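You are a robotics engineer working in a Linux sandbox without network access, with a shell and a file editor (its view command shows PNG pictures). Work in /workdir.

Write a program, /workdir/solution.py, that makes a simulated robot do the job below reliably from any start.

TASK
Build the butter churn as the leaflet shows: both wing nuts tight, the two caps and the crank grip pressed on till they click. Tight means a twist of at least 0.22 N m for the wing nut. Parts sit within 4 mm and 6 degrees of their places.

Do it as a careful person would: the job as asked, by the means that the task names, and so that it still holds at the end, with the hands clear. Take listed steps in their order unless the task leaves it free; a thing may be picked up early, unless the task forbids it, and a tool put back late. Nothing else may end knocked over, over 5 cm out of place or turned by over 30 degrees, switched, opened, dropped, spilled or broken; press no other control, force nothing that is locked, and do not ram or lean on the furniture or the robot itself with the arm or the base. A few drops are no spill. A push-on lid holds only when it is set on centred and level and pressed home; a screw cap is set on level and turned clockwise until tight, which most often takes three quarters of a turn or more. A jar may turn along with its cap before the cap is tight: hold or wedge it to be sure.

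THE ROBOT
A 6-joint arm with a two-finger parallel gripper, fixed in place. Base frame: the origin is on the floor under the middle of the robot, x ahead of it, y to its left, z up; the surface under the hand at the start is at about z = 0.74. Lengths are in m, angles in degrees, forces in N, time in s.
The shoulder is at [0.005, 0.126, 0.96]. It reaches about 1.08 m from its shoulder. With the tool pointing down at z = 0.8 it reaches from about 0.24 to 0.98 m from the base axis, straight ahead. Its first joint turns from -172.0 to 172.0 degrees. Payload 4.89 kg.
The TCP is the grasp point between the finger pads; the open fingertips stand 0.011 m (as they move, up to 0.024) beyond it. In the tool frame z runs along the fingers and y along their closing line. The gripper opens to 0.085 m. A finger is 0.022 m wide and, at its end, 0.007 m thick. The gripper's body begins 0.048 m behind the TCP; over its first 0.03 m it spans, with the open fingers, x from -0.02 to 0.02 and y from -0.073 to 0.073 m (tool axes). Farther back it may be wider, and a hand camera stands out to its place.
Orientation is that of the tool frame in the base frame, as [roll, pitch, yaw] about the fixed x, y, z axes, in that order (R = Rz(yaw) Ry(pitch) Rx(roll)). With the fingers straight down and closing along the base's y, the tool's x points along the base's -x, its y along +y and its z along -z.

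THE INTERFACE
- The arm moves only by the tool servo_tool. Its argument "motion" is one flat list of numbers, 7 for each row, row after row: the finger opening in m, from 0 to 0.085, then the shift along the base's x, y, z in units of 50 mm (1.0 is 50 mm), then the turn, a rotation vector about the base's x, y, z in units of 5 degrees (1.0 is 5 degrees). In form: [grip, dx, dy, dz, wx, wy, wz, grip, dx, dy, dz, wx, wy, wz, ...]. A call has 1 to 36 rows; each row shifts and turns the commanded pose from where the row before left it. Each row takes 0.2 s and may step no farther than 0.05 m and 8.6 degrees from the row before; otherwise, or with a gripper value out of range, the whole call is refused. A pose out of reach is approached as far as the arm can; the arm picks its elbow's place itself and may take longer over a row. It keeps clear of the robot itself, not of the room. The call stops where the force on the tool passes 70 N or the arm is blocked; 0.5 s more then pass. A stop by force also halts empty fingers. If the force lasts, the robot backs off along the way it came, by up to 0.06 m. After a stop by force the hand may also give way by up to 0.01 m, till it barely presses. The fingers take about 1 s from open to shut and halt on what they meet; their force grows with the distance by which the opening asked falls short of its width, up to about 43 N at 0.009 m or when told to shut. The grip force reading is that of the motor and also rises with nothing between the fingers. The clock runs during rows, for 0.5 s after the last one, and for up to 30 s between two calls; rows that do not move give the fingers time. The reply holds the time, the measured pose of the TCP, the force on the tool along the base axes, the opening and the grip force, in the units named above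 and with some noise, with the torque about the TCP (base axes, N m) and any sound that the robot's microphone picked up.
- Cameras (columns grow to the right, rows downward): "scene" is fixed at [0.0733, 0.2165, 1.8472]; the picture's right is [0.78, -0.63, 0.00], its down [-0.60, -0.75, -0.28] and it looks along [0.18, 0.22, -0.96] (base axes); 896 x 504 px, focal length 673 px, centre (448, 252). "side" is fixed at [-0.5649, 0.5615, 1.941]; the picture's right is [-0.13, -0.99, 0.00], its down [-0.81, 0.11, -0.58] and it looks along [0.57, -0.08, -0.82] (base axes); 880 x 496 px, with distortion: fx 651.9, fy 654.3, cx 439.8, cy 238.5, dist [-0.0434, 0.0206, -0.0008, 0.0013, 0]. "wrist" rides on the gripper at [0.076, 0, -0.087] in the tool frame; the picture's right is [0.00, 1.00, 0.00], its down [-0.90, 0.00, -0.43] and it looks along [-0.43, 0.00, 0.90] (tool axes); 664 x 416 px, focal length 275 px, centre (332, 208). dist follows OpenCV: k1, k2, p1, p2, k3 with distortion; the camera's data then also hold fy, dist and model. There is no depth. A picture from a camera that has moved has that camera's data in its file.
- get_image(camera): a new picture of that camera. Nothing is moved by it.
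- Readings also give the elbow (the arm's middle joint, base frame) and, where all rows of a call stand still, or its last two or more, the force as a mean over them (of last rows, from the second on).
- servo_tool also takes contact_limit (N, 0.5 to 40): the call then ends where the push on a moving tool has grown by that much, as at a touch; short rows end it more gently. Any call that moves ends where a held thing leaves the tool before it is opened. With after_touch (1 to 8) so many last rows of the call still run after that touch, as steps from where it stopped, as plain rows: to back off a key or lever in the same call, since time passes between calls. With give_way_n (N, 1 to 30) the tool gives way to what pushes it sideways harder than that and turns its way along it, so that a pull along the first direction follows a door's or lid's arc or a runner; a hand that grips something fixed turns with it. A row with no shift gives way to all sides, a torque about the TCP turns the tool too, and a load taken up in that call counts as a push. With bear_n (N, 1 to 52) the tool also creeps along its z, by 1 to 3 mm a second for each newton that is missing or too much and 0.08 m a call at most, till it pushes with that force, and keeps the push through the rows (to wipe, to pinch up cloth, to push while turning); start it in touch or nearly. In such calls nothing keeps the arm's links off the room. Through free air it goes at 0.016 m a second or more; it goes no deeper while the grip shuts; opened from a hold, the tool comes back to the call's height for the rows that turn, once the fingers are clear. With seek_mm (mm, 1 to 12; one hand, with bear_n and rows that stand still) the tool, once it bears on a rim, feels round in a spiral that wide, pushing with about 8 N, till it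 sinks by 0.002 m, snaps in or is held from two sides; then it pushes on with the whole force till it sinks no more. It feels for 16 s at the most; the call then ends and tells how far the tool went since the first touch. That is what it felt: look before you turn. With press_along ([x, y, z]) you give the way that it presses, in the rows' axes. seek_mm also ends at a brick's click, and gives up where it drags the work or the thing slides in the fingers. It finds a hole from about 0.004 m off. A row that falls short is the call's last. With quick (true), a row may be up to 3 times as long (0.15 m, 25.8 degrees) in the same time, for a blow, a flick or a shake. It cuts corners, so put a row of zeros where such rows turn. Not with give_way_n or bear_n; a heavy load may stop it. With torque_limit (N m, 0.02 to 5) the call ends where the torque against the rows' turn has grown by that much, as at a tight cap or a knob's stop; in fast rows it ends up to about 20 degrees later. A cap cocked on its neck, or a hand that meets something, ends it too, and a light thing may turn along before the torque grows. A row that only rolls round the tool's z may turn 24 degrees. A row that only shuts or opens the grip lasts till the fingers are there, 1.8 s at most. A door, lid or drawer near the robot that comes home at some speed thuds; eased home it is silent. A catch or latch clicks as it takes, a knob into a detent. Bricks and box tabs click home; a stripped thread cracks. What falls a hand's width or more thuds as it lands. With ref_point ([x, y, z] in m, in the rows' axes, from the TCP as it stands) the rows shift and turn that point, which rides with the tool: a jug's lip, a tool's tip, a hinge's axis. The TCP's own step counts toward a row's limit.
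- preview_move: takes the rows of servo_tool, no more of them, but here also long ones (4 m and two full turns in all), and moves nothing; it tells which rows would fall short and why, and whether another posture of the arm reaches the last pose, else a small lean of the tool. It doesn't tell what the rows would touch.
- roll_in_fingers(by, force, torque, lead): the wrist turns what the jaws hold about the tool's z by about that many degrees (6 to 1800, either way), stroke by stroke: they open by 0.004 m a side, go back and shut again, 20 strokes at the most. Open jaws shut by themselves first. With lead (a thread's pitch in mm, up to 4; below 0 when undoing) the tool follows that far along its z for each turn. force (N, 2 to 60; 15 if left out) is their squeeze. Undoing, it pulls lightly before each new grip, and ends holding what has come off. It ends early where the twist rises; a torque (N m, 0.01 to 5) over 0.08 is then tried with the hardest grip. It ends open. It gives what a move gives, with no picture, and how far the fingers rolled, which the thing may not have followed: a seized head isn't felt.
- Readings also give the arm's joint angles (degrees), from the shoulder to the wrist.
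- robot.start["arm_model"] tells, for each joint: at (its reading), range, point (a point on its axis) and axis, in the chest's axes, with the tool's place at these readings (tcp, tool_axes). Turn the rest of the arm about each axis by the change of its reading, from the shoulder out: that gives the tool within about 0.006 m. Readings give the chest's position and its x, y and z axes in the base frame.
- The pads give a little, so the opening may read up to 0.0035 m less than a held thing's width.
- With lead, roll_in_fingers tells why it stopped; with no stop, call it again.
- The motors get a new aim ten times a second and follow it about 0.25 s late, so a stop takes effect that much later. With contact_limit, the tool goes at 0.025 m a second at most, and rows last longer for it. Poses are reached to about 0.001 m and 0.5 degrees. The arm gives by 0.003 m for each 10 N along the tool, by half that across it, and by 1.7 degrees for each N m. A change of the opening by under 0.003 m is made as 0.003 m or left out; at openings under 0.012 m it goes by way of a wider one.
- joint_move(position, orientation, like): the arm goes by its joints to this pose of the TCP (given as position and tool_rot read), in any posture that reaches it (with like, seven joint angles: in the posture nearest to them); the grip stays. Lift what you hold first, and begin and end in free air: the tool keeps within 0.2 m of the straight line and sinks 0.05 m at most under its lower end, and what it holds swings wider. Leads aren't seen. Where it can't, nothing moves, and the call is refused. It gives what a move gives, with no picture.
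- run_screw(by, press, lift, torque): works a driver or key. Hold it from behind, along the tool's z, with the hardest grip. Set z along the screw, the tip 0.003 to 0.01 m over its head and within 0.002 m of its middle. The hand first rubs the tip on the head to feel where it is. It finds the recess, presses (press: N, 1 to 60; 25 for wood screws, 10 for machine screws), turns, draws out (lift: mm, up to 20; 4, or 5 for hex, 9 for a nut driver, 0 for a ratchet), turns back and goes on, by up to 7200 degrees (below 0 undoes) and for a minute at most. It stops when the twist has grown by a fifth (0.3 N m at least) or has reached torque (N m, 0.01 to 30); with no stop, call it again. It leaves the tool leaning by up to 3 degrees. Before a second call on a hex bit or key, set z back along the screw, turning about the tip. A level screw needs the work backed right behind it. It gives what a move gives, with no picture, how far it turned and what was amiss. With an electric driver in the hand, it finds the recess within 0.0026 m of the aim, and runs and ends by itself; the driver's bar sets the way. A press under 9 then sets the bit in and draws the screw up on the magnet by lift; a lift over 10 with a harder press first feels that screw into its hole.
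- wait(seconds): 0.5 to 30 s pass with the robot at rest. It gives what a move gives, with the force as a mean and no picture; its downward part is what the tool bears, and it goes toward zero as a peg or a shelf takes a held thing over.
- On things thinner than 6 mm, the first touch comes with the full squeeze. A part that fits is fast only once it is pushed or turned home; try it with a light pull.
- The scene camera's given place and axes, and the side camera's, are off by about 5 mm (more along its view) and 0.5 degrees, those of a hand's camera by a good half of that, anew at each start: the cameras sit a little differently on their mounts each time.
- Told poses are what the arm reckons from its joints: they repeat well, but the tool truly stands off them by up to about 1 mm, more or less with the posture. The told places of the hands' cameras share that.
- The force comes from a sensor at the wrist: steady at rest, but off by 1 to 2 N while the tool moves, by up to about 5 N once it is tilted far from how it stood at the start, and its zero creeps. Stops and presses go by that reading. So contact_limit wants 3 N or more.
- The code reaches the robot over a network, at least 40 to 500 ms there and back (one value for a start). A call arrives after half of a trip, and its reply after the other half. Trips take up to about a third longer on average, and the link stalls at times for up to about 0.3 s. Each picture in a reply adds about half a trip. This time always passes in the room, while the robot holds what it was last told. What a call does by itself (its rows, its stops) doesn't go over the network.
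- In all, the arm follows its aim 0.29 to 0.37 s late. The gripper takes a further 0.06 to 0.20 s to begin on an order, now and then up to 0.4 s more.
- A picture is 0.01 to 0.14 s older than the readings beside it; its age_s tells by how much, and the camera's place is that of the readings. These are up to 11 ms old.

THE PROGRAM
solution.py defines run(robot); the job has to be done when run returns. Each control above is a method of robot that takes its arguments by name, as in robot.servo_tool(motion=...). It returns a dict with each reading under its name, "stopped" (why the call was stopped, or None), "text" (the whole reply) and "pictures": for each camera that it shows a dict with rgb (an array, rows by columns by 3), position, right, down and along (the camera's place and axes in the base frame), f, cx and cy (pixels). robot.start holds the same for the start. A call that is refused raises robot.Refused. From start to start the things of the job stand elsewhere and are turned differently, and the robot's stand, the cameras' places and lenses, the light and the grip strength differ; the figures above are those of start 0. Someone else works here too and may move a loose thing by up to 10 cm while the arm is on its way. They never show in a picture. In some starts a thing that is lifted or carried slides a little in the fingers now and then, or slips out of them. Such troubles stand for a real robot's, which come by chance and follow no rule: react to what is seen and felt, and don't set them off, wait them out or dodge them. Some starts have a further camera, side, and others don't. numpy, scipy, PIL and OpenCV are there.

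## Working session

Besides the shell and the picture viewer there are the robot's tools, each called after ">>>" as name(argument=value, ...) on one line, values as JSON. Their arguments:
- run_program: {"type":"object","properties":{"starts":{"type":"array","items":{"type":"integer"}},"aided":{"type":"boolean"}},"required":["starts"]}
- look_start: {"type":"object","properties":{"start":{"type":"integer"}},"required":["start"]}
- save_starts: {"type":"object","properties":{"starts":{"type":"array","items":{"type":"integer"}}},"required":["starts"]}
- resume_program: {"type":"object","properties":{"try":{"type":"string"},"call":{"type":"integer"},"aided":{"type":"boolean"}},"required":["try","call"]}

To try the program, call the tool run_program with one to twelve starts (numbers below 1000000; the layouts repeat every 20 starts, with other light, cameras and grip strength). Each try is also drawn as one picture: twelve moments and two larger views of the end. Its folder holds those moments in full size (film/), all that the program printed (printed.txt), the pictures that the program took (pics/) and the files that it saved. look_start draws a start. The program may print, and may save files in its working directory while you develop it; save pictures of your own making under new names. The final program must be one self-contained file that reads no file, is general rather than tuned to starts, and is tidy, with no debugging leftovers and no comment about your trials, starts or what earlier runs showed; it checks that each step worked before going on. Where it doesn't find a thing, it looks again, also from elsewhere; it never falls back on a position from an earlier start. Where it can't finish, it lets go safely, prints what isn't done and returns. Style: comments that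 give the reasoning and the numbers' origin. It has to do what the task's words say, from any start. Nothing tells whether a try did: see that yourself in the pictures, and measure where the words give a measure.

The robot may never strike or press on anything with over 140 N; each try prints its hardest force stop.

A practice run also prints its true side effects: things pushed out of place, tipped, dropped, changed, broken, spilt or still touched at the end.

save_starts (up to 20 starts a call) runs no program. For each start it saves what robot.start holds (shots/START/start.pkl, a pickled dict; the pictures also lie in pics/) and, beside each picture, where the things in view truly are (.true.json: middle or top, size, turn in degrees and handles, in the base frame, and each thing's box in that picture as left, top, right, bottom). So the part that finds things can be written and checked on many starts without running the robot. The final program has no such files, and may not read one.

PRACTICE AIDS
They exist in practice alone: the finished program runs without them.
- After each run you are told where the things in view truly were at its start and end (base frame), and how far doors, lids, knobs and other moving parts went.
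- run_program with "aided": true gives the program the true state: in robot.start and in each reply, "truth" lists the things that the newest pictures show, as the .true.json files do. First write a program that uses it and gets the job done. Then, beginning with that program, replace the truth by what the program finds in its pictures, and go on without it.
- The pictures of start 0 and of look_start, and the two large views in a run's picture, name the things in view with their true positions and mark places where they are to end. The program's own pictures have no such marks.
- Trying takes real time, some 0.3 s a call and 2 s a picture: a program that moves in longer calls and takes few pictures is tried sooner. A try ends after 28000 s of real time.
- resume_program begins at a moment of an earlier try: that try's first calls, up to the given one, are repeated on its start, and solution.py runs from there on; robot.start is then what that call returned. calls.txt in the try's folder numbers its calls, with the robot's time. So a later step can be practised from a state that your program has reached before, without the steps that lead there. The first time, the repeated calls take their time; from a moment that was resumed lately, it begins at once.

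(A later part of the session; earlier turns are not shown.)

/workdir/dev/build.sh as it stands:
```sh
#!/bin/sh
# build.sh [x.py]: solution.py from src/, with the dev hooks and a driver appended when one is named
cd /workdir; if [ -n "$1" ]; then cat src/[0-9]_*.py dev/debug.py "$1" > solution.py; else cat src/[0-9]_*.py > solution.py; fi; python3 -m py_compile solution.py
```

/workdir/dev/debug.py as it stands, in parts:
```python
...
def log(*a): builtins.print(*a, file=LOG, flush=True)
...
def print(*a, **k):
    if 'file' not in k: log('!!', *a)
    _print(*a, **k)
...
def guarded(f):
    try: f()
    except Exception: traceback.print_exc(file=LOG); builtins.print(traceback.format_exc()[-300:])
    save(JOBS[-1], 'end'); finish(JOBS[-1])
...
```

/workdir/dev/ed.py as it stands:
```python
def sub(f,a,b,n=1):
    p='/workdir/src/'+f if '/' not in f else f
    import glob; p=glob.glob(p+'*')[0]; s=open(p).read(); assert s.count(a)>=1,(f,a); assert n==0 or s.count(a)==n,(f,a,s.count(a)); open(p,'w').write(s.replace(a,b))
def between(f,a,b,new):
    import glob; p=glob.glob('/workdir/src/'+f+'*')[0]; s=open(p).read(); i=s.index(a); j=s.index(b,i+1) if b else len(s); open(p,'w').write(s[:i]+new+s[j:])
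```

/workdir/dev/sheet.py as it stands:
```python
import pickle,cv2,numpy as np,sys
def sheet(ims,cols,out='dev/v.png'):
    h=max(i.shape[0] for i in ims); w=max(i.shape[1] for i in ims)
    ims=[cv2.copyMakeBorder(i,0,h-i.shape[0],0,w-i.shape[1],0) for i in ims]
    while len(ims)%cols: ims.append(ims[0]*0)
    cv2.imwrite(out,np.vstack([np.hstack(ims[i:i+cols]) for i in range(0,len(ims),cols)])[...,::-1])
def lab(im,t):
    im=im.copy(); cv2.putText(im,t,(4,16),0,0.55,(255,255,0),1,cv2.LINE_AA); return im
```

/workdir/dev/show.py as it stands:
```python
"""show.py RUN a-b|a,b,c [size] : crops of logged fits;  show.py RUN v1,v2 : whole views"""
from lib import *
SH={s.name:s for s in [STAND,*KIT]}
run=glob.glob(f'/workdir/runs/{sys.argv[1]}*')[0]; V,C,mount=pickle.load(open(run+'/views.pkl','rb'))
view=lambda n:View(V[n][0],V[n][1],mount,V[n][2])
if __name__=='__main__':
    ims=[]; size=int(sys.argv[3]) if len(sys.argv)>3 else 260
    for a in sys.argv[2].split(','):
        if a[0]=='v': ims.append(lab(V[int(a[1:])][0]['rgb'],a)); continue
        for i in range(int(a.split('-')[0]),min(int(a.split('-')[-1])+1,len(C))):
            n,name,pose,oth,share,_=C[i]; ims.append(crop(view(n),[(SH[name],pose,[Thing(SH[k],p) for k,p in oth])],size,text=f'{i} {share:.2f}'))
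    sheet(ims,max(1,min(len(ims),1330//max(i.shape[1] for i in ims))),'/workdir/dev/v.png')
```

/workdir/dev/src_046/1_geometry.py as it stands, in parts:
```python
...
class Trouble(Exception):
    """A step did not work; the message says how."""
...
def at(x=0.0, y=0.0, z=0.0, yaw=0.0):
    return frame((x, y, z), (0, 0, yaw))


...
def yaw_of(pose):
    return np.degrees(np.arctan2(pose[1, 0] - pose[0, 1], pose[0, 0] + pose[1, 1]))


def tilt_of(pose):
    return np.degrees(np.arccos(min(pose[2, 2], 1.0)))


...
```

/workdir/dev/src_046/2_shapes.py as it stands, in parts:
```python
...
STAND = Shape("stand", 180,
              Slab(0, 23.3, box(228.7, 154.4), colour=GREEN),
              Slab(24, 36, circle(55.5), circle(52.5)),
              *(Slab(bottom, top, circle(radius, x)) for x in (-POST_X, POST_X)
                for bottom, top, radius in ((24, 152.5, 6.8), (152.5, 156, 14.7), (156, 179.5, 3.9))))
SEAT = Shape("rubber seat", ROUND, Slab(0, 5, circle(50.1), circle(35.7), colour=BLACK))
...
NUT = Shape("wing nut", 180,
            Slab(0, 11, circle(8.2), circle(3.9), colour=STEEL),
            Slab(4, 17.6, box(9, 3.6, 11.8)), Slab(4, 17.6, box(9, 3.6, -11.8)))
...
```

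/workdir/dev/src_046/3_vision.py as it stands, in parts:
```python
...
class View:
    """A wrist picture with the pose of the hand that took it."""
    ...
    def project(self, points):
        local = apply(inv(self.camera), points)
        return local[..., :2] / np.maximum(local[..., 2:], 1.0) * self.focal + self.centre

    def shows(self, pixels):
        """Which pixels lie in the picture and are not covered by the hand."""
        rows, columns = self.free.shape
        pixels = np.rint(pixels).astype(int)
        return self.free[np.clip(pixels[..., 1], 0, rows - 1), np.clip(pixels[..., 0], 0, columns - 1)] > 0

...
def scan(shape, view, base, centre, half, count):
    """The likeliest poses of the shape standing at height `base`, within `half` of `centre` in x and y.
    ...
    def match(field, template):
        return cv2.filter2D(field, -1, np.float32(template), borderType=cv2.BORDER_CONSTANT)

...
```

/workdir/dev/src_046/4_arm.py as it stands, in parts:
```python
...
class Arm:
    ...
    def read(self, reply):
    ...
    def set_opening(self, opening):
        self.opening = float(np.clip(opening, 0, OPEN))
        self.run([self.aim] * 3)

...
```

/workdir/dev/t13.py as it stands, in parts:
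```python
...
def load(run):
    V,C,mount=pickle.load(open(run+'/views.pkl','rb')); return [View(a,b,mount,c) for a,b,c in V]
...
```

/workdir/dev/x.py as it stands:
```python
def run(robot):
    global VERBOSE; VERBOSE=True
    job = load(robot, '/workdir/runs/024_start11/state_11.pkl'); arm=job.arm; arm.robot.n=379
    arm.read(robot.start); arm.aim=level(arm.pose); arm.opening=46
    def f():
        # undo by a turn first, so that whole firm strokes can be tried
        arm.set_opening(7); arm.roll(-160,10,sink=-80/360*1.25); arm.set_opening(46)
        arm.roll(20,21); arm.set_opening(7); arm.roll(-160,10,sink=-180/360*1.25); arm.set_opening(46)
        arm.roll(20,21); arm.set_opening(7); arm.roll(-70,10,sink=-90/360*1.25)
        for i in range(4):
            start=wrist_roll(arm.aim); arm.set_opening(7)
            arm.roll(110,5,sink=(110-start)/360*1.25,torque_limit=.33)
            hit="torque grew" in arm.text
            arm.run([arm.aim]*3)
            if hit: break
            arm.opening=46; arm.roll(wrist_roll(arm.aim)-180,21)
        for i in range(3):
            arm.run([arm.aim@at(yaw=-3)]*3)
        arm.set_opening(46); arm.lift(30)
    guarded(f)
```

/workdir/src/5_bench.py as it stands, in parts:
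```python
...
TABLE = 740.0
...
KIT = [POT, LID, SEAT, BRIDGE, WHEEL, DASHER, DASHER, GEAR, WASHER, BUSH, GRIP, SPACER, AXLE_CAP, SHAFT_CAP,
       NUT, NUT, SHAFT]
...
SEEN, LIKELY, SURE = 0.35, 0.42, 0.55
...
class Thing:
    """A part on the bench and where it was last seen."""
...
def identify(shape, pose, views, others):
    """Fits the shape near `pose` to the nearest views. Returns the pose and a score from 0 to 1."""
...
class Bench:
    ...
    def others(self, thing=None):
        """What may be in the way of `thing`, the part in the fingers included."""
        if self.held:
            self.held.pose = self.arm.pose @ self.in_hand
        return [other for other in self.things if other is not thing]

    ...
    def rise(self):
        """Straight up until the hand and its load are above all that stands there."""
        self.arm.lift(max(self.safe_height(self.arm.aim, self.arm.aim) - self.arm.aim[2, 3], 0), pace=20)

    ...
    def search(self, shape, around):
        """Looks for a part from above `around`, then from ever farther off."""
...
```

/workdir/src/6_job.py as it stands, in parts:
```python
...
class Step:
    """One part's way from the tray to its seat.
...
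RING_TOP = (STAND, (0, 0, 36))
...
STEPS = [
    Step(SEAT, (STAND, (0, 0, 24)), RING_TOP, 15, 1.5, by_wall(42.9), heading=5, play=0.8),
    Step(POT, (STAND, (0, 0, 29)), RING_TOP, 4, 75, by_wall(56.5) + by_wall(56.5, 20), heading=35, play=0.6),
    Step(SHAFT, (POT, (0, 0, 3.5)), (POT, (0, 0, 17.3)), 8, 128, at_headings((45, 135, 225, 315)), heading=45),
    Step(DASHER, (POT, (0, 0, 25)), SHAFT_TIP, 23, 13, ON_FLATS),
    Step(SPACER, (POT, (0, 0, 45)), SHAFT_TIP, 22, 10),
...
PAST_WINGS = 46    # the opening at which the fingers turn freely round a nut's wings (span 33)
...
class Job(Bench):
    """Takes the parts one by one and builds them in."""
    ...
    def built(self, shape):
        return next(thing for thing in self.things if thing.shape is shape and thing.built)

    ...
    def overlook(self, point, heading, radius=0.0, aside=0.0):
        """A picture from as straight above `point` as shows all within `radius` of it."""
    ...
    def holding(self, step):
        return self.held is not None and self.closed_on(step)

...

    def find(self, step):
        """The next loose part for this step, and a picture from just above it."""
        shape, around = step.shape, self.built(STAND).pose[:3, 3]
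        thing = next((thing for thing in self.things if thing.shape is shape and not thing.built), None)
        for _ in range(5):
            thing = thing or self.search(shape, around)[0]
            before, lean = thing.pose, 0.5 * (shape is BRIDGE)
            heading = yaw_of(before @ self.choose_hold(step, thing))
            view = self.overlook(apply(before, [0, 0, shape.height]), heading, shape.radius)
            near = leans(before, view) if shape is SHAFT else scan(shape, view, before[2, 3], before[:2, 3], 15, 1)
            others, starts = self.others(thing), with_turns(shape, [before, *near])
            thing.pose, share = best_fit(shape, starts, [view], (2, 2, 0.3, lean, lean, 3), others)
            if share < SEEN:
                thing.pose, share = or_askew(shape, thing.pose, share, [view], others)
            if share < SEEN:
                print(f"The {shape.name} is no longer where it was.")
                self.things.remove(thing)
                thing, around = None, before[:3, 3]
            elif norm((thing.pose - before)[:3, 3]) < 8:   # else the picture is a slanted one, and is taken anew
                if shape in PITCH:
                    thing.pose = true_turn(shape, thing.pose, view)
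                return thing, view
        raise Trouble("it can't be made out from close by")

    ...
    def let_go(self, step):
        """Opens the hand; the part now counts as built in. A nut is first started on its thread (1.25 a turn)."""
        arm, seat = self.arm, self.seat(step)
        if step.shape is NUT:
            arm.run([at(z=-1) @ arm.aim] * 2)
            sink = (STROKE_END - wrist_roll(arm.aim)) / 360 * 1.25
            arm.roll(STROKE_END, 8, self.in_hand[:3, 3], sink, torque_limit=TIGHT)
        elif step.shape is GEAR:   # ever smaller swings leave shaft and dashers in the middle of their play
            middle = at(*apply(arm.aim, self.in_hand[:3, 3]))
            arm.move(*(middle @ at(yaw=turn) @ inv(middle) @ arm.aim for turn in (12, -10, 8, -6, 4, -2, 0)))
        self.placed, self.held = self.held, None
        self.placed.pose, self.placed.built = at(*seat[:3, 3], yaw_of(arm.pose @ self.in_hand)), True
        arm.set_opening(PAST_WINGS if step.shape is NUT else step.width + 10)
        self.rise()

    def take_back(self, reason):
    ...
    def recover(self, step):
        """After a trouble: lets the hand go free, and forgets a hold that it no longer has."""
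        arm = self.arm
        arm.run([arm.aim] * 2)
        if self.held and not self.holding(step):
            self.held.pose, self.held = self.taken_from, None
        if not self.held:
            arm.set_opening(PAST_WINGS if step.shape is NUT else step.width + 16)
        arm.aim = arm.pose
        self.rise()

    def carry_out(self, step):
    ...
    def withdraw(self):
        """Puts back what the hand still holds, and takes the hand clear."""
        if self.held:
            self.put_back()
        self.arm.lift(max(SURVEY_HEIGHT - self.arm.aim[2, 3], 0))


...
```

```bash
cd /workdir; L=runs/047_start605/log.txt; awk '/##### dasher/{c++} c==1' $L | head -26 | cut -c1-200; echo ...; awk '/##### small gear/{c=1} c==1' $L | grep -v -e check_hold -e or_askew | cut -c1-200 | head -70
```

```text
##### dasher
  88 find dasher v[31] 0.84 [254.46 662.65 743.59   0.    -0.   137.72] d [-0.41  0.25 -0.05 -0.   -0.   -0.01]
  89 pick dasher v[31, 32] 0.70 [254.59 662.6  743.52   0.    -0.   137.78] d [ 0.14 -0.05 -0.07  0.   -0.    0.06]
  90 or_askew dasher v[31, 32] 0.70 [254.49 662.67 743.55   0.09  -0.47 137.82] d [-0.11 -3.42 -0.27  7.53  6.28  0.04]
  91 pick dasher v[32] 0.60 [254.78 662.43 743.68   0.    -0.   137.79] d [ 0.19 -0.17  0.16  0.   -0.    0.  ]
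   #98 servo {'contact_limit': 6} [254.8 662.7 780.3] yaw 70.1 F [-0.3, -0.1, 1.1] T [0.03, -0.05, 0.01] w 38.7 0.0 
   short pick 0.1 [0.21 0.1 ]
  92 check_hold dasher v[33] 0.53 [ -0.1    0.37 -36.55   0.18  -0.27  66.9 ] d [-0.    0.37  0.33  0.27 -0.23 -0.78]
  93 check_hold dasher v[33] 0.55 [ -1.02   0.53 -35.45   0.82  -0.34  66.94] d [-0.93  0.53  1.43  0.91 -0.3  -0.74]
  94 check_hold dasher v[35] 0.54 [  0.19   0.32 -36.67  -0.15  -0.54  67.58] d [ 0.28 -0.05 -0.12 -0.32 -0.27  0.68]
  95 check_hold dasher v[35] 0.54 [  0.5    0.34 -36.9   -0.53  -0.78  67.65] d [ 0.6  -0.03 -0.34 -0.71 -0.51  0.75]
  96 line_up shaft v[34, 35] 0.76 [438.73 519.27 772.51  -0.41   1.97 -30.14] d [-0.88  0.01  0.03 -1.1   1.36  0.67]
  97 check_hold dasher v[36] 0.54 [  0.25   0.39 -36.8   -0.01  -0.68  67.73] d [ 0.07  0.07 -0.13  0.14 -0.14  0.15]
  98 check_hold dasher v[36] 0.53 [  0.37   0.36 -37.07   0.14  -0.58  67.66] d [ 0.18  0.04 -0.4   0.29 -0.04  0.08]
  99 line_up shaft v[36] 0.76 [438.68 519.31 772.51  -0.72   1.61 -30.13] d [-0.05  0.03  0.   -0.31 -0.35  0.01]
   #111 servo {'contact_limit': 5} [444.1 518.9 976.2] yaw 82.0 F [-0.3, -0.3, 1.0] T [0.06, -0.03, 0.01] w 22.0 37.9 
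   short lower -0.0 [0.11 0.2 ]
   #112 servo {'contact_limit': 5} [438.5 518.9 975.4] yaw 82.0 F [0.4, -0.1, 0.8] T [0.04, 0.06, 0.0] w 22.0 37.3 
   short lower 0.2 [-0.02  0.08]
   #113 servo {'contact_limit': 5} [438.4 518.6 962.6] yaw 82.0 F [0.0, -0.3, 1.0] T [0.06, 0.0, 0.01] w 22.0 37.3 
   short lower 0.4 [-0.12 -0.22]
   #114 servo {'contact_limit': 5} [438.7 518.9 901.8] yaw 83.5 F [0.0, -0.1, 0.9] T [0.02, -0.01, 0.0] w 22.0 37.6 
   short lower 0.4 [0.18 0.08]
  100 confirm dasher v[37, 38] 0.66 [437.9  519.53 794.2    0.09   0.42 154.73] d [-0.63  0.63 -0.07  0.09  0.42  3.5 ]
== 4 call 119 real 728 sim clock: 310.9 clicks 0
##### spacer
...
##### small gear
  205 find small gear v[98] 0.78 [533.57 225.02 744.37  -0.     0.    38.11] d [ 0.2  -0.03 -0.24 -0.    0.    0.14]
  206 pick small gear v[98, 99] 0.79 [533.57 225.06 744.2   -0.    -0.    38.07] d [ 0.01  0.04 -0.17 -0.   -0.   -0.04]
  208 pick small gear v[99] 0.78 [533.65 225.13 744.08  -0.    -0.    38.04] d [ 0.08  0.08 -0.12 -0.   -0.   -0.02]
   #412 servo {'contact_limit': 6} [533.1 225.1 781.8] yaw 15.5 F [-0.1, -0.7, 1.4] T [0.12, 0.0, 0.0] w 35.7 0.0 
   short pick 0.2 [-0.47  0.04]
  213 line_up shaft v[101] 0.69 [438.3  518.87 772.51  -0.2    0.05 -31.43] d [ 0.   -0.01  0.    0.16  0.24  0.26]
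  216 line_up shaft v[102] 0.48 [438.3  518.87 772.51  -0.05   0.13 -31.46] d [ 0.   -0.    0.    0.14  0.08 -0.03]
   #423 servo {'contact_limit': 5} [438.7 518.7 963.4] yaw 36.2 F [0.0, -0.7, 0.8] T [0.12, 0.01, 0.0] w 18.3 38.2 
   short lower -0.0 [0.36 0.14]
   #424 servo {'contact_limit': 5} [438.5 518.7 950.7] yaw 38.5 F [0.0, -0.8, 0.8] T [0.11, 0.0, 0.0] w 18.3 38.2 
   short lower 0.3 [-0.27 -0.71]
  217 confirm small gear v[103, 104] 0.79 [438.9  519.15 912.49  -0.15   0.13  60.96] d [-0.29 -0.49 -0.04 -0.15  0.13 -0.05]
== 13 call 430 real 2063 sim clock: 1135.4 clicks 0
##### crank wheel
  222 find crank wheel v[113] 0.77 [628.46 127.84 744.44   0.    -0.   -63.89] d [-0.05 -0.26 -0.75 -0.   -0.    0.03]
  223 pick crank wheel v[113, 114] 0.77 [628.49 127.85 744.52  -0.     0.   -51.89] d [ 0.03  0.02  0.08 -0.    0.    0.01]
  225 pick crank wheel v[114] 0.77 [628.54 127.87 744.57  -0.     0.   -51.88] d [ 0.05  0.01  0.05 -0.   -0.    0.01]
   #452 servo {'contact_limit': 6} [628.4 127.7 781.6] yaw 15.6 F [-0.1, -0.5, 1.6] T [0.09, 0.0, 0.0] w 41.8 0.0 
   short pick 0.0 [-0.09 -0.15]
  230 line_up bridge v[116] 0.76 [439.09 519.32 896.43   0.    -0.   -28.88] d [-0.1  -0.32 -0.1   0.   -0.   -0.23]
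  233 line_up bridge v[117] 0.83 [439.08 519.28 896.43   0.    -0.   -28.85] d [-0.01 -0.04 -0.    0.   -0.    0.02]
   #462 servo {'contact_limit': 5} [413.7 473.2 963.5] yaw 38.8 F [-0.5, -0.7, 1.0] T [0.11, -0.05, 0.0] w 24.8 38.2 
   short lower 0.2 [0.14 0.06]
   #463 servo {'contact_limit': 5} [413.9 473.3 949.5] yaw 38.8 F [-1.0, -0.8, 1.5] T [0.12, -0.07, 0.01] w 24.8 38.1 
   short lower 0.2 [0.39 0.12]
  234 confirm crank wheel v[118, 119] 0.73 [414.12 473.25 912.76   0.63  -0.39 -28.77] d [ 0.37 -0.05  0.33  0.63 -0.39 -0.11]
== 14 call 468 real 2153 sim clock: 1219.0 clicks 0
##### black cap
  235 find black cap v[120] 0.91 [704.49 225.69 745.37  -0.    -0.    -0.  ] d [ 0.12 -0.02  0.21  0.    0.   -0.  ]
  236 pick black cap v[120, 121] 0.77 [704.45 225.66 744.83  -0.    -0.    -0.  ] d [-0.04 -0.03 -0.54 -0.   -0.   -0.  ]
  238 pick black cap v[121] 0.68 [704.32 225.62 744.94  -0.    -0.    -0.  ] d [-0.13 -0.04  0.11  0.   -0.   -0.  ]
   #475 servo {'contact_limit': 6} [704.5 225.8 771.8] yaw 0.2 F [-0.2, -0.8, 1.9] T [0.11, -0.02, 0.0] w 36.3 0.1 
   short pick 0.2 [0.05 0.14]
  243 line_up bridge v[123] 0.70 [439.04 519.36 896.5    0.    -0.   -28.89] d [-0.04  0.08  0.07  0.   -0.   -0.04]
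  246 line_up bridge v[124] 0.75 [439.08 519.16 896.5    0.    -0.   -28.82] d [ 0.04 -0.21 -0.    0.   -0.    0.07]
   #487 servo {'contact_limit': 5} [414.1 473.7 965.2] yaw 61.3 F [-1.2, -0.9, 5.3] T [0.1, -0.03, 0.0] w 22.9 41.4 
   short lower 1.9 [-0.02 -0.04]
   #492 servo {'contact_limit': 4} [414.1 473.6 976.4] yaw 61.3 F [-0.4, -0.8, 2.4] T [0.1, -0.06, 0.0] w 0.0 34.4 ['stopped in row 6: TOUCH']
   short press 1.8 [0.33 0.44]
   #493 servo {'bear_n': 10} [414.1 473.8 976.2] yaw 61.3 F [-1.29, -1.3, 8.52] T [0.06, -0.03, -0.01] w 0.0 35.1 
   #494 servo {'bear_n': 17} [414.3 473.5 976. ] yaw 61.4 F [-2.03, -0.61, 14.95] T [0.09, 0.0, 0.0] w 0.0 34.9 
   #495 servo {'bear_n': 24} [413.8 473.7 975.2] yaw 61.4 F [-3.65, -3.12, 21.84] T [0.03, 0.03, 0.0] w 0.0 34.3 ['heard: snap']
   #496 servo {'bear_n': 1} [413.8 473.8 975.5] yaw 61.3 F [-1.17, -1.44, 6.34] T [0.12, -0.08, 0.0] w 0.0 36.5 
== 15 call 498 real 2251 sim clock: 1284.5 clicks 1
##### yellow cap
  247 find yellow cap v[125] 0.90 [631.63 229.51 745.75  -0.    -0.    -0.  ] d [ 0.27 -0.16  0.03  0.   -0.   -0.  ]
  248 pick yellow cap v[125, 126] 0.79 [631.66 229.45 744.73   0.    -0.    -0.  ] d [ 0.03 -0.07 -1.01  0.   -0.   -0.  ]
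  250 pick yellow cap v[126] 0.69 [631.66 229.38 744.72   0.    -0.    -0.  ] d [ 0.   -0.07 -0.01  0.   -0.   -0.  ]
   #504 servo {'contact_limit': 6} [631.7 229.  771.5] yaw 14.7 F [-0.2, -0.9, 1.5] T [0.13, -0.02, 0.0] w 32.9 0.1 
   short pick -0.1 [ 0.04 -0.45]
  255 line_up shaft v[128] 0.47 [438.3  518.87 772.51  -0.14  -0.15 -31.04] d [ 0.01  0.   -0.   -0.09 -0.29  0.41]
  258 line_up shaft v[129] 0.59 [438.31 518.87 772.51  -0.49   0.14 -31.05] d [ 0.01  0.   -0.   -0.35  0.3  -0.  ]
   #516 servo {'contact_limit': 5} [439.7 520.  964.9] yaw 60.7 F [-0.7, -0.6, 5.6] T [0.12, -0.06, 0.0] w 16.7 35.5 
   short lower 2.2 [0.22 0.1 ]
   #521 servo {'contact_limit': 4} [439.8 520.4 976.7] yaw 60.7 F [-0.4, -0.6, 2.2] T [0.09, -0.05, 0.0] w 0.0 34.8 ['stopped in row 6: TOUCH']
   short press 3.1 [0.42 0.54]
   #522 servo {'bear_n': 10} [439.6 519.9 976.4] yaw 60.7 F [-0.38, -0.45, 7.91] T [0.06, -0.03, 0.01] w 0.0 34.8 
   #523 servo {'bear_n': 17} [439.9 520.6 975.8] yaw 60.7 F [-0.34, -0.46, 15.71] T [0.04, -0.05, 0.0] w 0.0 34.8 
   #524 servo {'bear_n': 24} [440.  520.1 974.7] yaw 60.7 F [-0.27, -0.58, 21.7] T [0.07, 0.0, 0.0] w 0.0 34.6 ['heard: snap']
   #525 servo {'bear_n': 1} [439.8 520.3 975.2] yaw 60.7 F [-0.4, -0.6, 6.71] T [0.11, -0.02, 0.0] w 0.0 36.1 
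== 16 call 527 real 2358 sim clock: 1346.3 clicks 2
##### crank grip
  259 find crank grip v[130] 0.91 [740.45 179.91 745.48  -0.    -0.    -0.  ] d [ 0.54 -0.25  0.2   0.    0.   -0.  ]
  260 pick crank grip v[130, 131] 0.75 [740.35 179.98 744.35   0.     0.    -0.  ] d [-0.1   0.08 -1.13  0.    0.    0.  ]
  262 pick crank grip v[131] 0.75 [740.02 179.97 744.64   0.    -0.    -0.  ] d [-0.34 -0.01  0.29  0.   -0.   -0.  ]
   #534 servo {'contact_limit': 6} [740.2 180.3 785.2] yaw 14.9 F [-0.6, -0.5, 1.3] T [0.08, -0.07, 0.0] w 34.7 0.1 
   short pick -0.0 [-0.15  0.32]
  267 line_up crank wheel v[133] 0.75 [413.83 473.27 912.42   0.     0.   -28.7 ] d [-0.29  0.02 -0.01  0.    0.    0.07]
  270 line_up crank wheel v[134] 0.83 [413.91 473.32 912.43   0.     0.   -28.62] d [0.08 0.05 0.01 0.   0.   0.08]
```

```bash
cd /workdir; cat > dev/t34.py <<'EOF'
import glob,re,numpy as np
w=lambda a,p:(a+p/2)%p-p/2
rows=[]
for f in sorted(glob.glob('/workdir/runs/0[34]*/log.txt')):
    if f.split('/')[-2][:3] not in ('030','033','036','047'): continue
    st=None; d=[]; sh=[]; part=None
    for l in open(f):
        if l.startswith('#####'): part=l[6:].strip()
        m=re.match(r'\s+\d+ (\w+) (.*) v\[.*?\] [\d.]+ \[([^\]]*)\] d \[([^\]]*)\]',l)
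        if not m: continue
        y=float(m[3].split()[-1])
        if m[1]=='line_up' and m[2]=='stand' and part=='pot': st=y
        if m[1]=='confirm' and m[2]=='dasher': d.append((w(y-st,60),float(m[4].split()[-1])))
        if m[1]=='line_up' and m[2]=='shaft': sh.append((part,w(y-st,90)))
    if len(d)>=2:
        s=lambda p:[x for n,x in sh if n==p][-1]
        rows.append((d[0][0],d[0][1],s('spacer'),d[0][0]-s('spacer'),d[-1][0],d[-1][1],s('splash lid'),d[-1][0]-s('splash lid')))
a=np.array(rows); np.set_printoptions(precision=1,suppress=True,linewidth=200)
print(len(a),'cols: lower-stand, spin, shaft, lower-shaft | upper...'); print(a.mean(0)); print(a.std(0)); print(np.sort(abs(a),0)[-5:])
EOF
python dev/t34.py
```

```text
47 cols: lower-stand, spin, shaft, lower-shaft | upper...
[-0.5 -0.4 -0.8  0.4 -1.1 -1.1 -0.8 -0.3]
[1.3 1.2 1.8 1.7 1.7 1.6 1.5 1.6]
[[1.9 2.1 3.1 2.6 3.6 3.6 3.1 3.1]
 [2.7 2.3 3.2 2.7 4.  3.9 3.4 3.6]
 [2.9 2.8 3.9 4.4 4.3 4.4 3.7 3.6]
 [3.6 3.5 5.  5.  5.5 5.2 4.7 3.7]
 [3.9 4.  7.7 5.4 5.6 5.7 6.7 4.2]]
```

```bash
cd /workdir; cat > dev/t35.py <<'EOF'
import glob,re,numpy as np
np.set_printoptions(precision=1,suppress=True,linewidth=200)
for f in sorted(glob.glob('/workdir/runs/0[234]*/log.txt')):
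    run=f.split('/')[-2]
    if run[:3] not in ('027','030','033','036','047'): continue
    L=[l for l in open(f)]; ev=[]; i=0
    while i<len(L)-1:
        a,b=(re.match(r'\s+\d+ check_hold (.*) v\[(\d+)\] ([\d.]+) \[([^\]]*)\] d \[([^\]]*)\]',x) for x in L[i:i+2])
        if a and b and a[2]==b[2]:
            m=b if float(b[3])>float(a[3])+.12 else a
            d=np.array(m[5].split(),float)
            if np.linalg.norm(d[:3])>2 or abs(d[3:5]).max()>3: ev.append(f'{a[1]} v{a[2]} {m[3]} {d[:5]}')
            i+=2
        else:
            if 'held thing left' in L[i] and L[i+1].startswith('!!'): ev.append('OUT '+L[i+1][7:].split(':')[0])
            i+=1
    if ev: print(run,' | '.join(ev))
EOF
python dev/t35.py
```

```text
027_start0 OUT churn is built.

027_start11 OUT churn is built.

027_start12 bridge v68 0.74 [-1.2  0.1 -7.3 -0.2  9.5] | OUT churn is built.

027_start16 rubber seat v13 0.60 [-3.   0.2 -4.3 -8.4  1.2] | OUT churn is built.

027_start18 OUT churn is built.

027_start19 shaft v26 0.70 [ -1.1  -0.1 -10.2  -0.3   0.2]
027_start2 OUT churn is built.

027_start5 OUT churn is built.

027_start7 OUT churn is built.

027_start8 OUT churn is built.

030_start101 OUT shaft | shaft v34 0.76 [ 2.6  0.  -9.4  0.9 -1.8]
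030_start110 small gear v106 0.76 [ 0.1 -0.  -4.9  0.1  0.2]
030_start15 pot v20 0.65 [-0.7 -0.2 -2.1 -0.2  0.3]
030_start17 bridge v66 0.71 [-0.3 -0.1 -2.4  0.1  3. ]
033_start205 small gear v101 0.74 [-0.2  0.1 -4.4  0.5  0.5] | crank wheel v109 0.71 [-0.2 -0.  -5.9  0.2 -0.4]
033_start210 OUT rubber seat | OUT small gear
033_start221 crank wheel v107 0.72 [-0.8 -0.1 -3.2 -0.  -0. ] | crank wheel v108 0.67 [ 0.2  0.1 -3.6  0.9 -0. ]
033_start223 OUT rubber seat | OUT rubber seat
036_start313 bridge v69 0.72 [-0.5 -0.1 -2.8  0.1  3.8] | small gear v106 0.76 [ 1.  -0.  -5.2 -0.2 -0.6]
036_start315 small gear v101 0.64 [-1.3 -0.1 -1.6 -0.4 -0.6]
036_start319 OUT wing nut
036_start322 shaft v26 0.78 [ -0.2  -0.1 -24.9  -0.4   0.2]
036_start327 dasher v35 0.47 [-1.6 -0.2 -1.6 -0.4 -0.1]
047_start604 OUT rubber seat | rubber seat v15 0.64 [-3.1  0.3 -2.3 -5.9  3.2]
047_start606 OUT wing nut | OUT crank wheel
047_start610 OUT rubber seat
047_start611 OUT flanged bush
```

```bash
cd /workdir/dev; cp -r ../src src_047; cat x7.py; python - <<'EOF'
from ed import *
sub('6_','Step(SEAT, (STAND, (0, 0, 24)), RING_TOP, 15, 1.5, by_wall','Step(SEAT, (STAND, (0, 0, 24)), RING_TOP, 15, -4, by_wall')
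sub('6_','''    def find(self, step):
''','''    def spot_on_churn(self, shape, around):
        """Looks for a part that has fallen onto the stand or what is built on it, and so may lie at any height."""
        stand, known = self.built(STAND).pose, self.others()
        if norm(around[:2] - stand[:2, 3]) > STAND.radius:
            return None
        top = max(thing.pose[2, 3] + thing.shape.height for thing in known if thing.built)
        views = [self.overlook((*around[:2], top), yaw_of(stand) + 90, shape.radius + 30, aside) for aside in (40, -40)]
        pose, score = max((identify(shape, pose, views, known) for floor in np.arange(TABLE + 24, top, 10)
                           for view in views for pose in scan(shape, view, floor, around, 90, count=1)),
                          key=lambda found: found[1])
        if score < SURE:
            return None
        self.things.append(Thing(shape, pose))
        return self.things[-1]

    def find(self, step):
''')
sub('6_','thing = thing or self.search(shape, around)[0]','thing = thing or self.spot_on_churn(shape, around) or self.search(shape, around)[0]')
sub('6_','''        """Opens the hand; the part now counts as built in. A nut is first started on its thread (1.25 a turn)."""
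        arm, seat = self.arm, self.seat(step)
''','''        """Opens the hand. A nut is first started on its thread (1.25 a turn)."""
        arm = self.arm
''')
sub('6_','''        self.placed, self.held = self.held, None
        self.placed.pose, self.placed.built = at(*seat[:3, 3], yaw_of(arm.pose @ self.in_hand)), True
        arm.set_opening(PAST_WINGS if step.shape is NUT else step.width + 10)
        self.rise()
''','''        self.count_as_placed(step)
        arm.set_opening(PAST_WINGS if step.shape is NUT else step.width + 10)
        self.rise()

    def count_as_placed(self, step):
        """From here on the part is taken to be on its seat, until that is checked."""
        self.placed, self.held = self.held, None
        self.placed.pose, self.placed.built = at(*self.seat(step)[:3, 3], yaw_of(self.arm.pose @ self.in_hand)), True
''')
sub('6_','''        if self.held and not self.holding(step):
            self.held.pose, self.held = self.taken_from, None
''','''        if self.held and not self.holding(step):
            below = (arm.pose @ self.in_hand)[:2, 3]   # the robot stops as soon as a part leaves the fingers
            if norm(below - self.seat(step)[:2, 3]) < 10:
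                self.count_as_placed(step)
            else:
                self.held.pose, self.held = at(*below - self.taken_from[:2, 3]) @ self.taken_from, None
''')
EOF
cat > t36.py <<'EOF'
from lib import *
SH={s.name:s for s in [STAND,*KIT]}
run='/workdir/runs/047_start610'; V,C,mount=pickle.load(open(run+'/views.pkl','rb')); view=lambda n:View(V[n][0],V[n][1],mount,V[n][2])
st=Thing(STAND,C[93][2]); st.built=True
for n in range(14,34): v=view(n); print(n,v.hand[:3,3],v.shows(v.project(st.pose[:3,3])))
vs=[view(19),view(18)]
for floor in np.arange(TABLE+24,st.pose[2,3]+180,10):
    t=time.time()
    print(floor,[(np.round(s,2),p[:3,3],round(tilt_of(p))) for v in vs for q in scan(SEAT,v,floor,st.pose[:3,3],90,1) for p,s in [identify(SEAT,q,vs,[st])]],round(time.time()-t,1))
EOF
python t36.py
```

```text
NAMES = {'rubber seat':'rubber seat','pot':'churn pot','shaft':'square shaft','dasher':'wooden dasher','spacer':'wooden spacer','splash lid':'splash lid','bridge':'churn bridge','flanged bush':'flanged bush','small gear':'small gear','thrust washer':'thrust washer','crank wheel':'crank wheel','wing nut':'wing nut','yellow cap':'shaft cap','black cap':'axle cap','crank grip':'crank grip'}
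def run(robot):
    job = Job(Proxy(robot, 0)); arm = job.arm
    rng = np.random.default_rng(int(abs(robot.start['pictures']['scene']['position'][0]) * 1e5))
    def true(shape, near):
        r = arm.robot.get_image(camera='scene'); tr = r['truth']; tr = tr['things'] if isinstance(tr, dict) else tr
        c = [t for t in tr if t['name'] == NAMES[shape.name]]
        if not c: return 'unseen'
        t = min(c, key=lambda t: norm(1000 * np.array(t['centre'][:2]) - near[:2]))
        return f"off {norm(1000 * np.array(t['centre'][:2]) - near[:2]):.0f} tilt {t['tilt']} foot {1000 * t['foot_top_z'][0]:.0f}"
    job.seat = lambda step: at(z=150) @ job.built(STAND).pose
    def f():
        job.take_stock(); seen = set()
        for step in STEPS:
            if step.shape in seen or step.shape in (SHAFT, POT): continue
            seen.add(step.shape); job.tried_headings = []; log('#####', step.shape.name); msgs = []
            try: job.pick(step)
            except Trouble as e: print(step.shape.name, 'first pick:', e); job.recover(step); continue
            h = rng.uniform(0, 170); arm.lift(h); place = job.taken_from[:3, 3]
            arm.opening = step.width + 8
            arm.run([at(*k * 3 * towards(rng.uniform(0, 360)), 10 * k) @ arm.aim for k in (1, 2, 3)]); arm.run([arm.aim] * 3)
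            job.held.pose, job.held = job.taken_from, None
            job.recover(step); t = true(step.shape, place); ok = False
            for k in range(3):
                try: job.pick(step); ok = True; break
                except Trouble as e:
                    msgs.append(str(e)[:28]); job.recover(step)
                    if 'nowhere' in str(e): break
            print(f'{step.shape.name} h{h + 45:.0f} {t}:', 'OK' if ok else 'FAIL', f'tilt {tilt_of(job.taken_from):.0f}' if ok else '', *msgs)
            if ok: job.put_back()
    guarded(f)
14 [342.3 619.1 884.7] False
15 [ 286.1  600.6 1025. ] False
16 [ 355.7  562.1 1025.1] True
17 [ 145.5  677.8 1025.2] False
18 [ 150.1  477.6 1024.8] True
19 [ 324.9  381.6 1025.1] True
20 [ 495.6  484.7 1024.5] False
21 [ 491.9  685.2 1024.8] False
22 [ 316.8  781.2 1024.9] False
23 [ -29.5  775.  1025.1] False
24 [ -78.8  573.5 1025.2] False
25 [ -24.5  420.1 1024.7] False
26 [ 203.   368.2 1024.6] True
27 [ 368.   203.8 1024.8] True
28 [ 527.6  239.3 1024.9] True
29 [ 671.1  388.2 1024.9] False
30 [ 703.1  573.9 1025. ] False
31 [ 583.4  684.6 1024.9] False
32 [ 437.5  774.8 1025.2] False
33 [ 275.2  834.7 1024.9] False
764.0 [(np.float64(0.71), array([410.95, 363.38, 773.68]), 9), (np.float64(0.71), array([410.95, 363.38, 773.68]), 9)] 0.4
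774.0 [(np.float64(0.71), array([410.93, 363.39, 773.71]), 9), (np.float64(0.71), array([410.95, 363.38, 773.67]), 9)] 0.4
784.0 [(np.float64(0.72), array([410.93, 363.38, 773.7 ]), 9), (np.float64(0.72), array([410.93, 363.38, 773.71]), 9)] 0.4
794.0 [(np.float64(0.71), array([410.89, 363.39, 773.76]), 9), (np.float64(0.71), array([410.72, 363.42, 774.  ]), 9)] 0.4
804.0 [(np.float64(0.24), array([401.61, 357.84, 795.7 ]), 0), (np.float64(0.27), array([389.17, 366.33, 799.12]), 0)] 0.4
814.0 [(np.float64(0.22), array([382.06, 355.44, 807.87]), 0), (np.float64(0.27), array([384.64, 370.49, 803.59]), 0)] 0.4
824.0 [(np.float64(0.22), array([396.09, 352.67, 804.  ]), 0), (np.float64(0.18), array([359.42, 364.83, 816.31]), 0)] 0.4
834.0 [(np.float64(0.2), array([393.52, 350.25, 812.1 ]), 0), (np.float64(0.16), array([345.74, 370.24, 839.19]), 0)] 0.4
844.0 [(np.float64(0.18), array([388.88, 346.82, 833.9 ]), 0), (np.float64(0.12), array([343.95, 365.65, 848.38]), 0)] 0.2
854.0 [(np.float64(0.14), array([377.62, 342.43, 846.4 ]), 0), (np.float64(0.11), array([335.55, 359.28, 848.64]), 0)] 0.1
864.0 [(np.float64(0.12), array([370.86, 340.19, 858.6 ]), 0), (np.float64(0.11), array([317.51, 360.06, 865.99]), 0)] 0.1
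874.0 [(np.float64(0.12), array([361.99, 344.48, 876.74]), 0), (np.float64(0.12), array([310.02, 362.7 , 870.61]), 0)] 0.1
884.0 [(np.float64(0.12), array([353.57, 338.03, 882.25]), 0), (np.float64(0.11), array([299.43, 367.14, 888.85]), 0)] 0.1
894.0 [(np.float64(0.12), array([348.17, 334.99, 893.94]), 0), (np.float64(0.11), array([302.  , 372.52, 890.87]), 0)] 0.2
904.0 [(np.float64(0.12), array([341.48, 338.68, 903.32]), 0), (np.float64(0.12), array([302.94, 364.79, 906.57]), 0)] 0.2
914.0 [(np.float64(0.11), array([333.2 , 350.23, 910.71]), 0), (np.float64(0.09), array([309.65, 371.42, 909.29]), 0)] 0.1
```

```bash
cd /workdir; sed -n 33,37p runs/047_start610/calls.txt; grep '^==' runs/047_start610/log.txt; cat > dev/x8.py <<'EOF'
def run(robot):
    job = load(robot, '/workdir/runs/047_start610/state_0.pkl'); arm = job.arm
    arm.read(robot.start); arm.aim = arm.pose; arm.opening = 5
    inner = Job.attempt
    def first(self, step):
        Job.attempt = inner
        self.held = next(t for t in self.things if t.shape is SEAT); self.taken_from = self.held.pose
        self.in_hand = at(0.35, 42.66, -25.62, -59.9)
        raise Trouble('replayed slip')
    Job.attempt = first
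    def f():
        for step in STEPS[:2]: job.carry_out(step)
        job.withdraw()
    guarded(f)
EOF
dev/build.sh dev/x8.py
```

```text
33 98.5 s get_image
34 101.1 s servo_tool
35 106.2 s servo_tool
36 107.4 s servo_tool
37 109.2 s servo_tool
== 0 call 21 real 513 sim clock: 39.0 clicks 0
== end call 256 real 887 sim clock: 516.9 clicks 0
```

>>> resume_program(try="047_start610", call=35, aided=true)

```text
start 610: the program ran to its end; ended at 263 s after 69 calls; force stops 0; side effects: none; picture: runs/048_start610/film.png
truly, at the start (base frame, m): churn stand middle [0.407, 0.358, 0.83], turned -35.0 degrees; rubber seat middle [0.32, 0.582, 0.754], turned -45.0 degrees; churn pot middle [0.209, 0.686, 0.796], turned -45.0 degrees; square shaft middle [0.2, 0.412, 0.83], turned -45.0 degrees; wooden dasher middle [0.151, 0.476, 0.754], turned -45.0 degrees; wooden dasher middle [0.24, 0.509, 0.754], turned -45.0 degrees; wooden spacer middle [0.489, 0.112, 0.754], turned -40.0 degrees; splash lid middle [0.094, 0.575, 0.754], turned -45.0 degrees; churn bridge middle [0.781, 0.21, 0.777], turned 142.0 degrees; flanged bush middle [0.531, 0.161, 0.75], turned -40.0 degrees; small gear middle [0.543, 0.066, 0.756], turned -40.0 degrees; thrust washer middle [0.585, 0.116, 0.754], turned -40.0 degrees; crank wheel middle [0.655, -0.01, 0.761], turned -40.0 degrees; wing nut middle [0.584, 0.215, 0.753], turned 30.0 degrees; wing nut middle [0.637, 0.183, 0.753], turned 30.0 degrees; shaft cap middle [0.638, 0.09, 0.751], turned -40.0 degrees
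truly, at the end (base frame, m): churn stand middle [0.405, 0.348, 0.83], turned -40.0 degrees; rubber seat middle [0.405, 0.348, 0.766], turned -141.0 degrees; churn pot middle [0.209, 0.686, 0.796], turned -45.0 degrees; square shaft middle [0.2, 0.412, 0.83], turned -45.0 degrees; wooden dasher middle [0.151, 0.476, 0.754], turned -45.0 degrees; wooden dasher middle [0.24, 0.509, 0.754], turned -45.0 degrees; wooden spacer middle [0.489, 0.112, 0.754], turned -40.0 degrees; splash lid middle [0.094, 0.575, 0.754], turned -45.0 degrees; churn bridge middle [0.781, 0.21, 0.777], turned 142.0 degrees; flanged bush middle [0.531, 0.161, 0.75], turned -40.0 degrees; small gear middle [0.543, 0.066, 0.756], turned -40.0 degrees; thrust washer middle [0.585, 0.116, 0.754], turned -40.0 degrees; crank wheel middle [0.655, -0.01, 0.761], turned -40.0 degrees; wing nut middle [0.584, 0.215, 0.753], turned 30.0 degrees; wing nut middle [0.637, 0.183, 0.753], turned 30.0 degrees; shaft cap middle [0.638, 0.09, 0.751], turned -40.0 degrees
The rubber seat: replayed slip.
The rubber seat: it is not seen on its seat.
The rubber seat: the fingers met something on their way down.
The rubber seat: the fingers met something on their way down.
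The rubber seat: the fingers have missed it.
The rubber seat: the fingers have missed it.
', step.shape.name); _carry(self, step)
                                                                       ~~~~~~^^^^^^^^^^^^
  File "solution.py", line 1414, in carry_out
    raise Trouble(f"the {step.shape.name} could not be built in")
<run_path>.Trouble: the rubber seat could not be built in
```

```bash
cd /workdir; cat runs/048_start610/log.txt | cut -c1-250 | head -60; cd dev; python show.py 048_start610 v0,v1,v2,v3,v4,v5
```

```text
== 0 call 21 real 69 sim clock: 106.2 clicks 0
##### rubber seat
!! The rubber seat: replayed slip.
  0 confirm rubber seat v[0, 1] 0.27 [404.24 356.34 763.73  -0.    -0.02 -89.8 ] d [-2.55 -1.37  0.   -0.   -0.02 -0.  ]
  1 confirm rubber seat v[1] 0.27 [404.3  356.54 763.73   0.01  -0.06 -89.8 ] d [-2.5  -1.17  0.01  0.01 -0.06 -0.  ]
!! The rubber seat: it is not seen on its seat.
  2 find rubber seat v[2] 0.50 [411.77 363.97 764.22  -0.    -0.     0.  ] d [ 4.98  6.26  0.49 -0.   -0.   89.8 ]
  3 find rubber seat v[3] 0.59 [412.02 364.1  765.01  -0.    -0.     0.  ] d [ 0.25  0.13  0.79 -0.   -0.    0.  ]
  4 pick rubber seat v[3, 4] 0.54 [412.04 363.98 768.3   -0.    -0.     0.  ] d [ 0.02 -0.12  3.29 -0.   -0.    0.  ]
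  5 or_askew rubber seat v[3, 4] 0.63 [411.81 363.76 772.15   6.73  -7.56  -0.51] d [-0.23 -0.88  3.81 -0.9  -7.56 -0.51]
  6 pick rubber seat v[4] 0.38 [411.56 363.4  768.24  -0.    -0.     0.  ] d [-0.48 -0.58 -0.06 -0.   -0.    0.  ]
   #40 servo {'contact_limit': 6} [401.  322.7 799. ] yaw -14.9 F [0.7, -0.2, 1.1] T [0.0, 0.05, 0.01] w 30.7 0.0 ['stopped in row 4: TOUCH']
   short pick 10.8 [0.06 0.16]
!! The rubber seat: the fingers met something on their way down.
  7 find rubber seat v[5] 0.68 [411.5  364.15 768.43  -0.    -0.     0.  ] d [-0.54  0.17  0.13  0.    0.    0.  ]
  8 pick rubber seat v[5, 6] 0.53 [411.54 364.09 768.39   0.    -0.     0.  ] d [ 0.05 -0.06 -0.04  0.   -0.    0.  ]
  9 or_askew rubber seat v[5, 6] 0.72 [411.12 363.7  772.13   7.44  -5.7   -0.38] d [-0.42 -1.05  3.7  -0.18 -5.7  -0.38]
  10 pick rubber seat v[6] 0.72 [411.11 363.71 772.15   7.44  -5.7   -0.38] d [-0.01  0.01  0.01 -0.    0.    0.  ]
   #58 servo {'contact_limit': 6} [436.7 388.8 810.6] yaw 133.6 F [-0.2, 0.1, -0.1] T [0.0, -0.03, 0.01] w 30.7 0.1 ['stopped in row 3: TOUCH']
   short pick 11.9 [-2.62 -2.02]
!! The rubber seat: the fingers met something on their way down.
  11 find rubber seat v[7] 0.54 [405.96 347.97 772.6   -0.     0.     0.  ] d [ -5.16 -15.72   0.47  -7.44   5.7    0.38]
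  12 find rubber seat v[8] 0.56 [405.1  348.09 772.93  -0.     0.     0.  ] d [-0.86  0.11  0.33 -0.   -0.    0.  ]
  13 pick rubber seat v[8, 9] 0.61 [405.04 347.66 764.07  -0.    -0.     0.  ] d [-0.07 -0.43 -8.87 -0.   -0.    0.  ]
  14 or_askew rubber seat v[8, 9] 0.71 [405.16 347.69 761.32  -1.3    2.55  -0.01] d [ 0.12 -0.63 -2.79 -8.93  2.55 -0.01]
  15 pick rubber seat v[9] 0.61 [405.08 347.72 764.03  -0.    -0.     0.  ] d [ 0.04  0.06 -0.03 -0.   -0.    0.  ]
   #71 servo {'contact_limit': 6} [394.  306.3 787.5] yaw -14.9 F [0.0, 0.0, 0.7] T [0.01, -0.03, 0.02] w 30.7 0.4 ['stopped in row 10: TOUCH']
   short pick 3.6 [0.07 0.08]
!! The rubber seat: the fingers have missed it.
  16 find rubber seat v[10] 0.61 [405.09 346.56 763.79  -0.    -0.     0.  ] d [ 0.73  1.42 -0.28 -0.    0.   -0.  ]
  17 pick rubber seat v[10, 11] 0.57 [405.16 346.82 764.14  -0.    -0.     0.  ] d [ 0.07  0.27  0.35 -0.   -0.   -0.  ]
  18 or_askew rubber seat v[10, 11] 0.57 [405.35 346.86 764.14  -0.86  -0.45  -0.03] d [ 0.19 -0.63 -0.04 -8.49 -0.45 -0.03]
  19 pick rubber seat v[11] 0.57 [405.25 347.12 764.08  -0.    -0.     0.  ] d [ 0.09  0.29 -0.06 -0.   -0.    0.  ]
   #85 servo {'contact_limit': 6} [375.3 316.7 787.4] yaw -45.2 F [0.4, 0.1, 1.1] T [0.0, 0.05, 0.01] w 30.7 0.1 ['stopped in row 10: TOUCH']
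   short pick 3.4 [0.47 0.21]
!! The rubber seat: the fingers have missed it.
Traceback (most recent call last):
  File "solution.py", line 1548, in guarded
    try: f()
         ~^^
  File "solution.py", line 1570, in f
    for step in STEPS[:2]: job.carry_out(step)
                           ~~~~~~~~~~~~~^^^^^^
  File "solution.py", line 1540, in carry
    save(self, str(STEPS.index(step))); log('#####', step.shape.name); _carry(self, step)
                                                                       ~~~~~~^^^^^^^^^^^^
  File "solution.py", line 1414, in carry_out
    raise Trouble(f"the {step.shape.name} could not be built in")
<run_path>.Trouble: the rubber seat could not be built in
== end call 90 real 195 sim clock: 263.4 clicks 0
```

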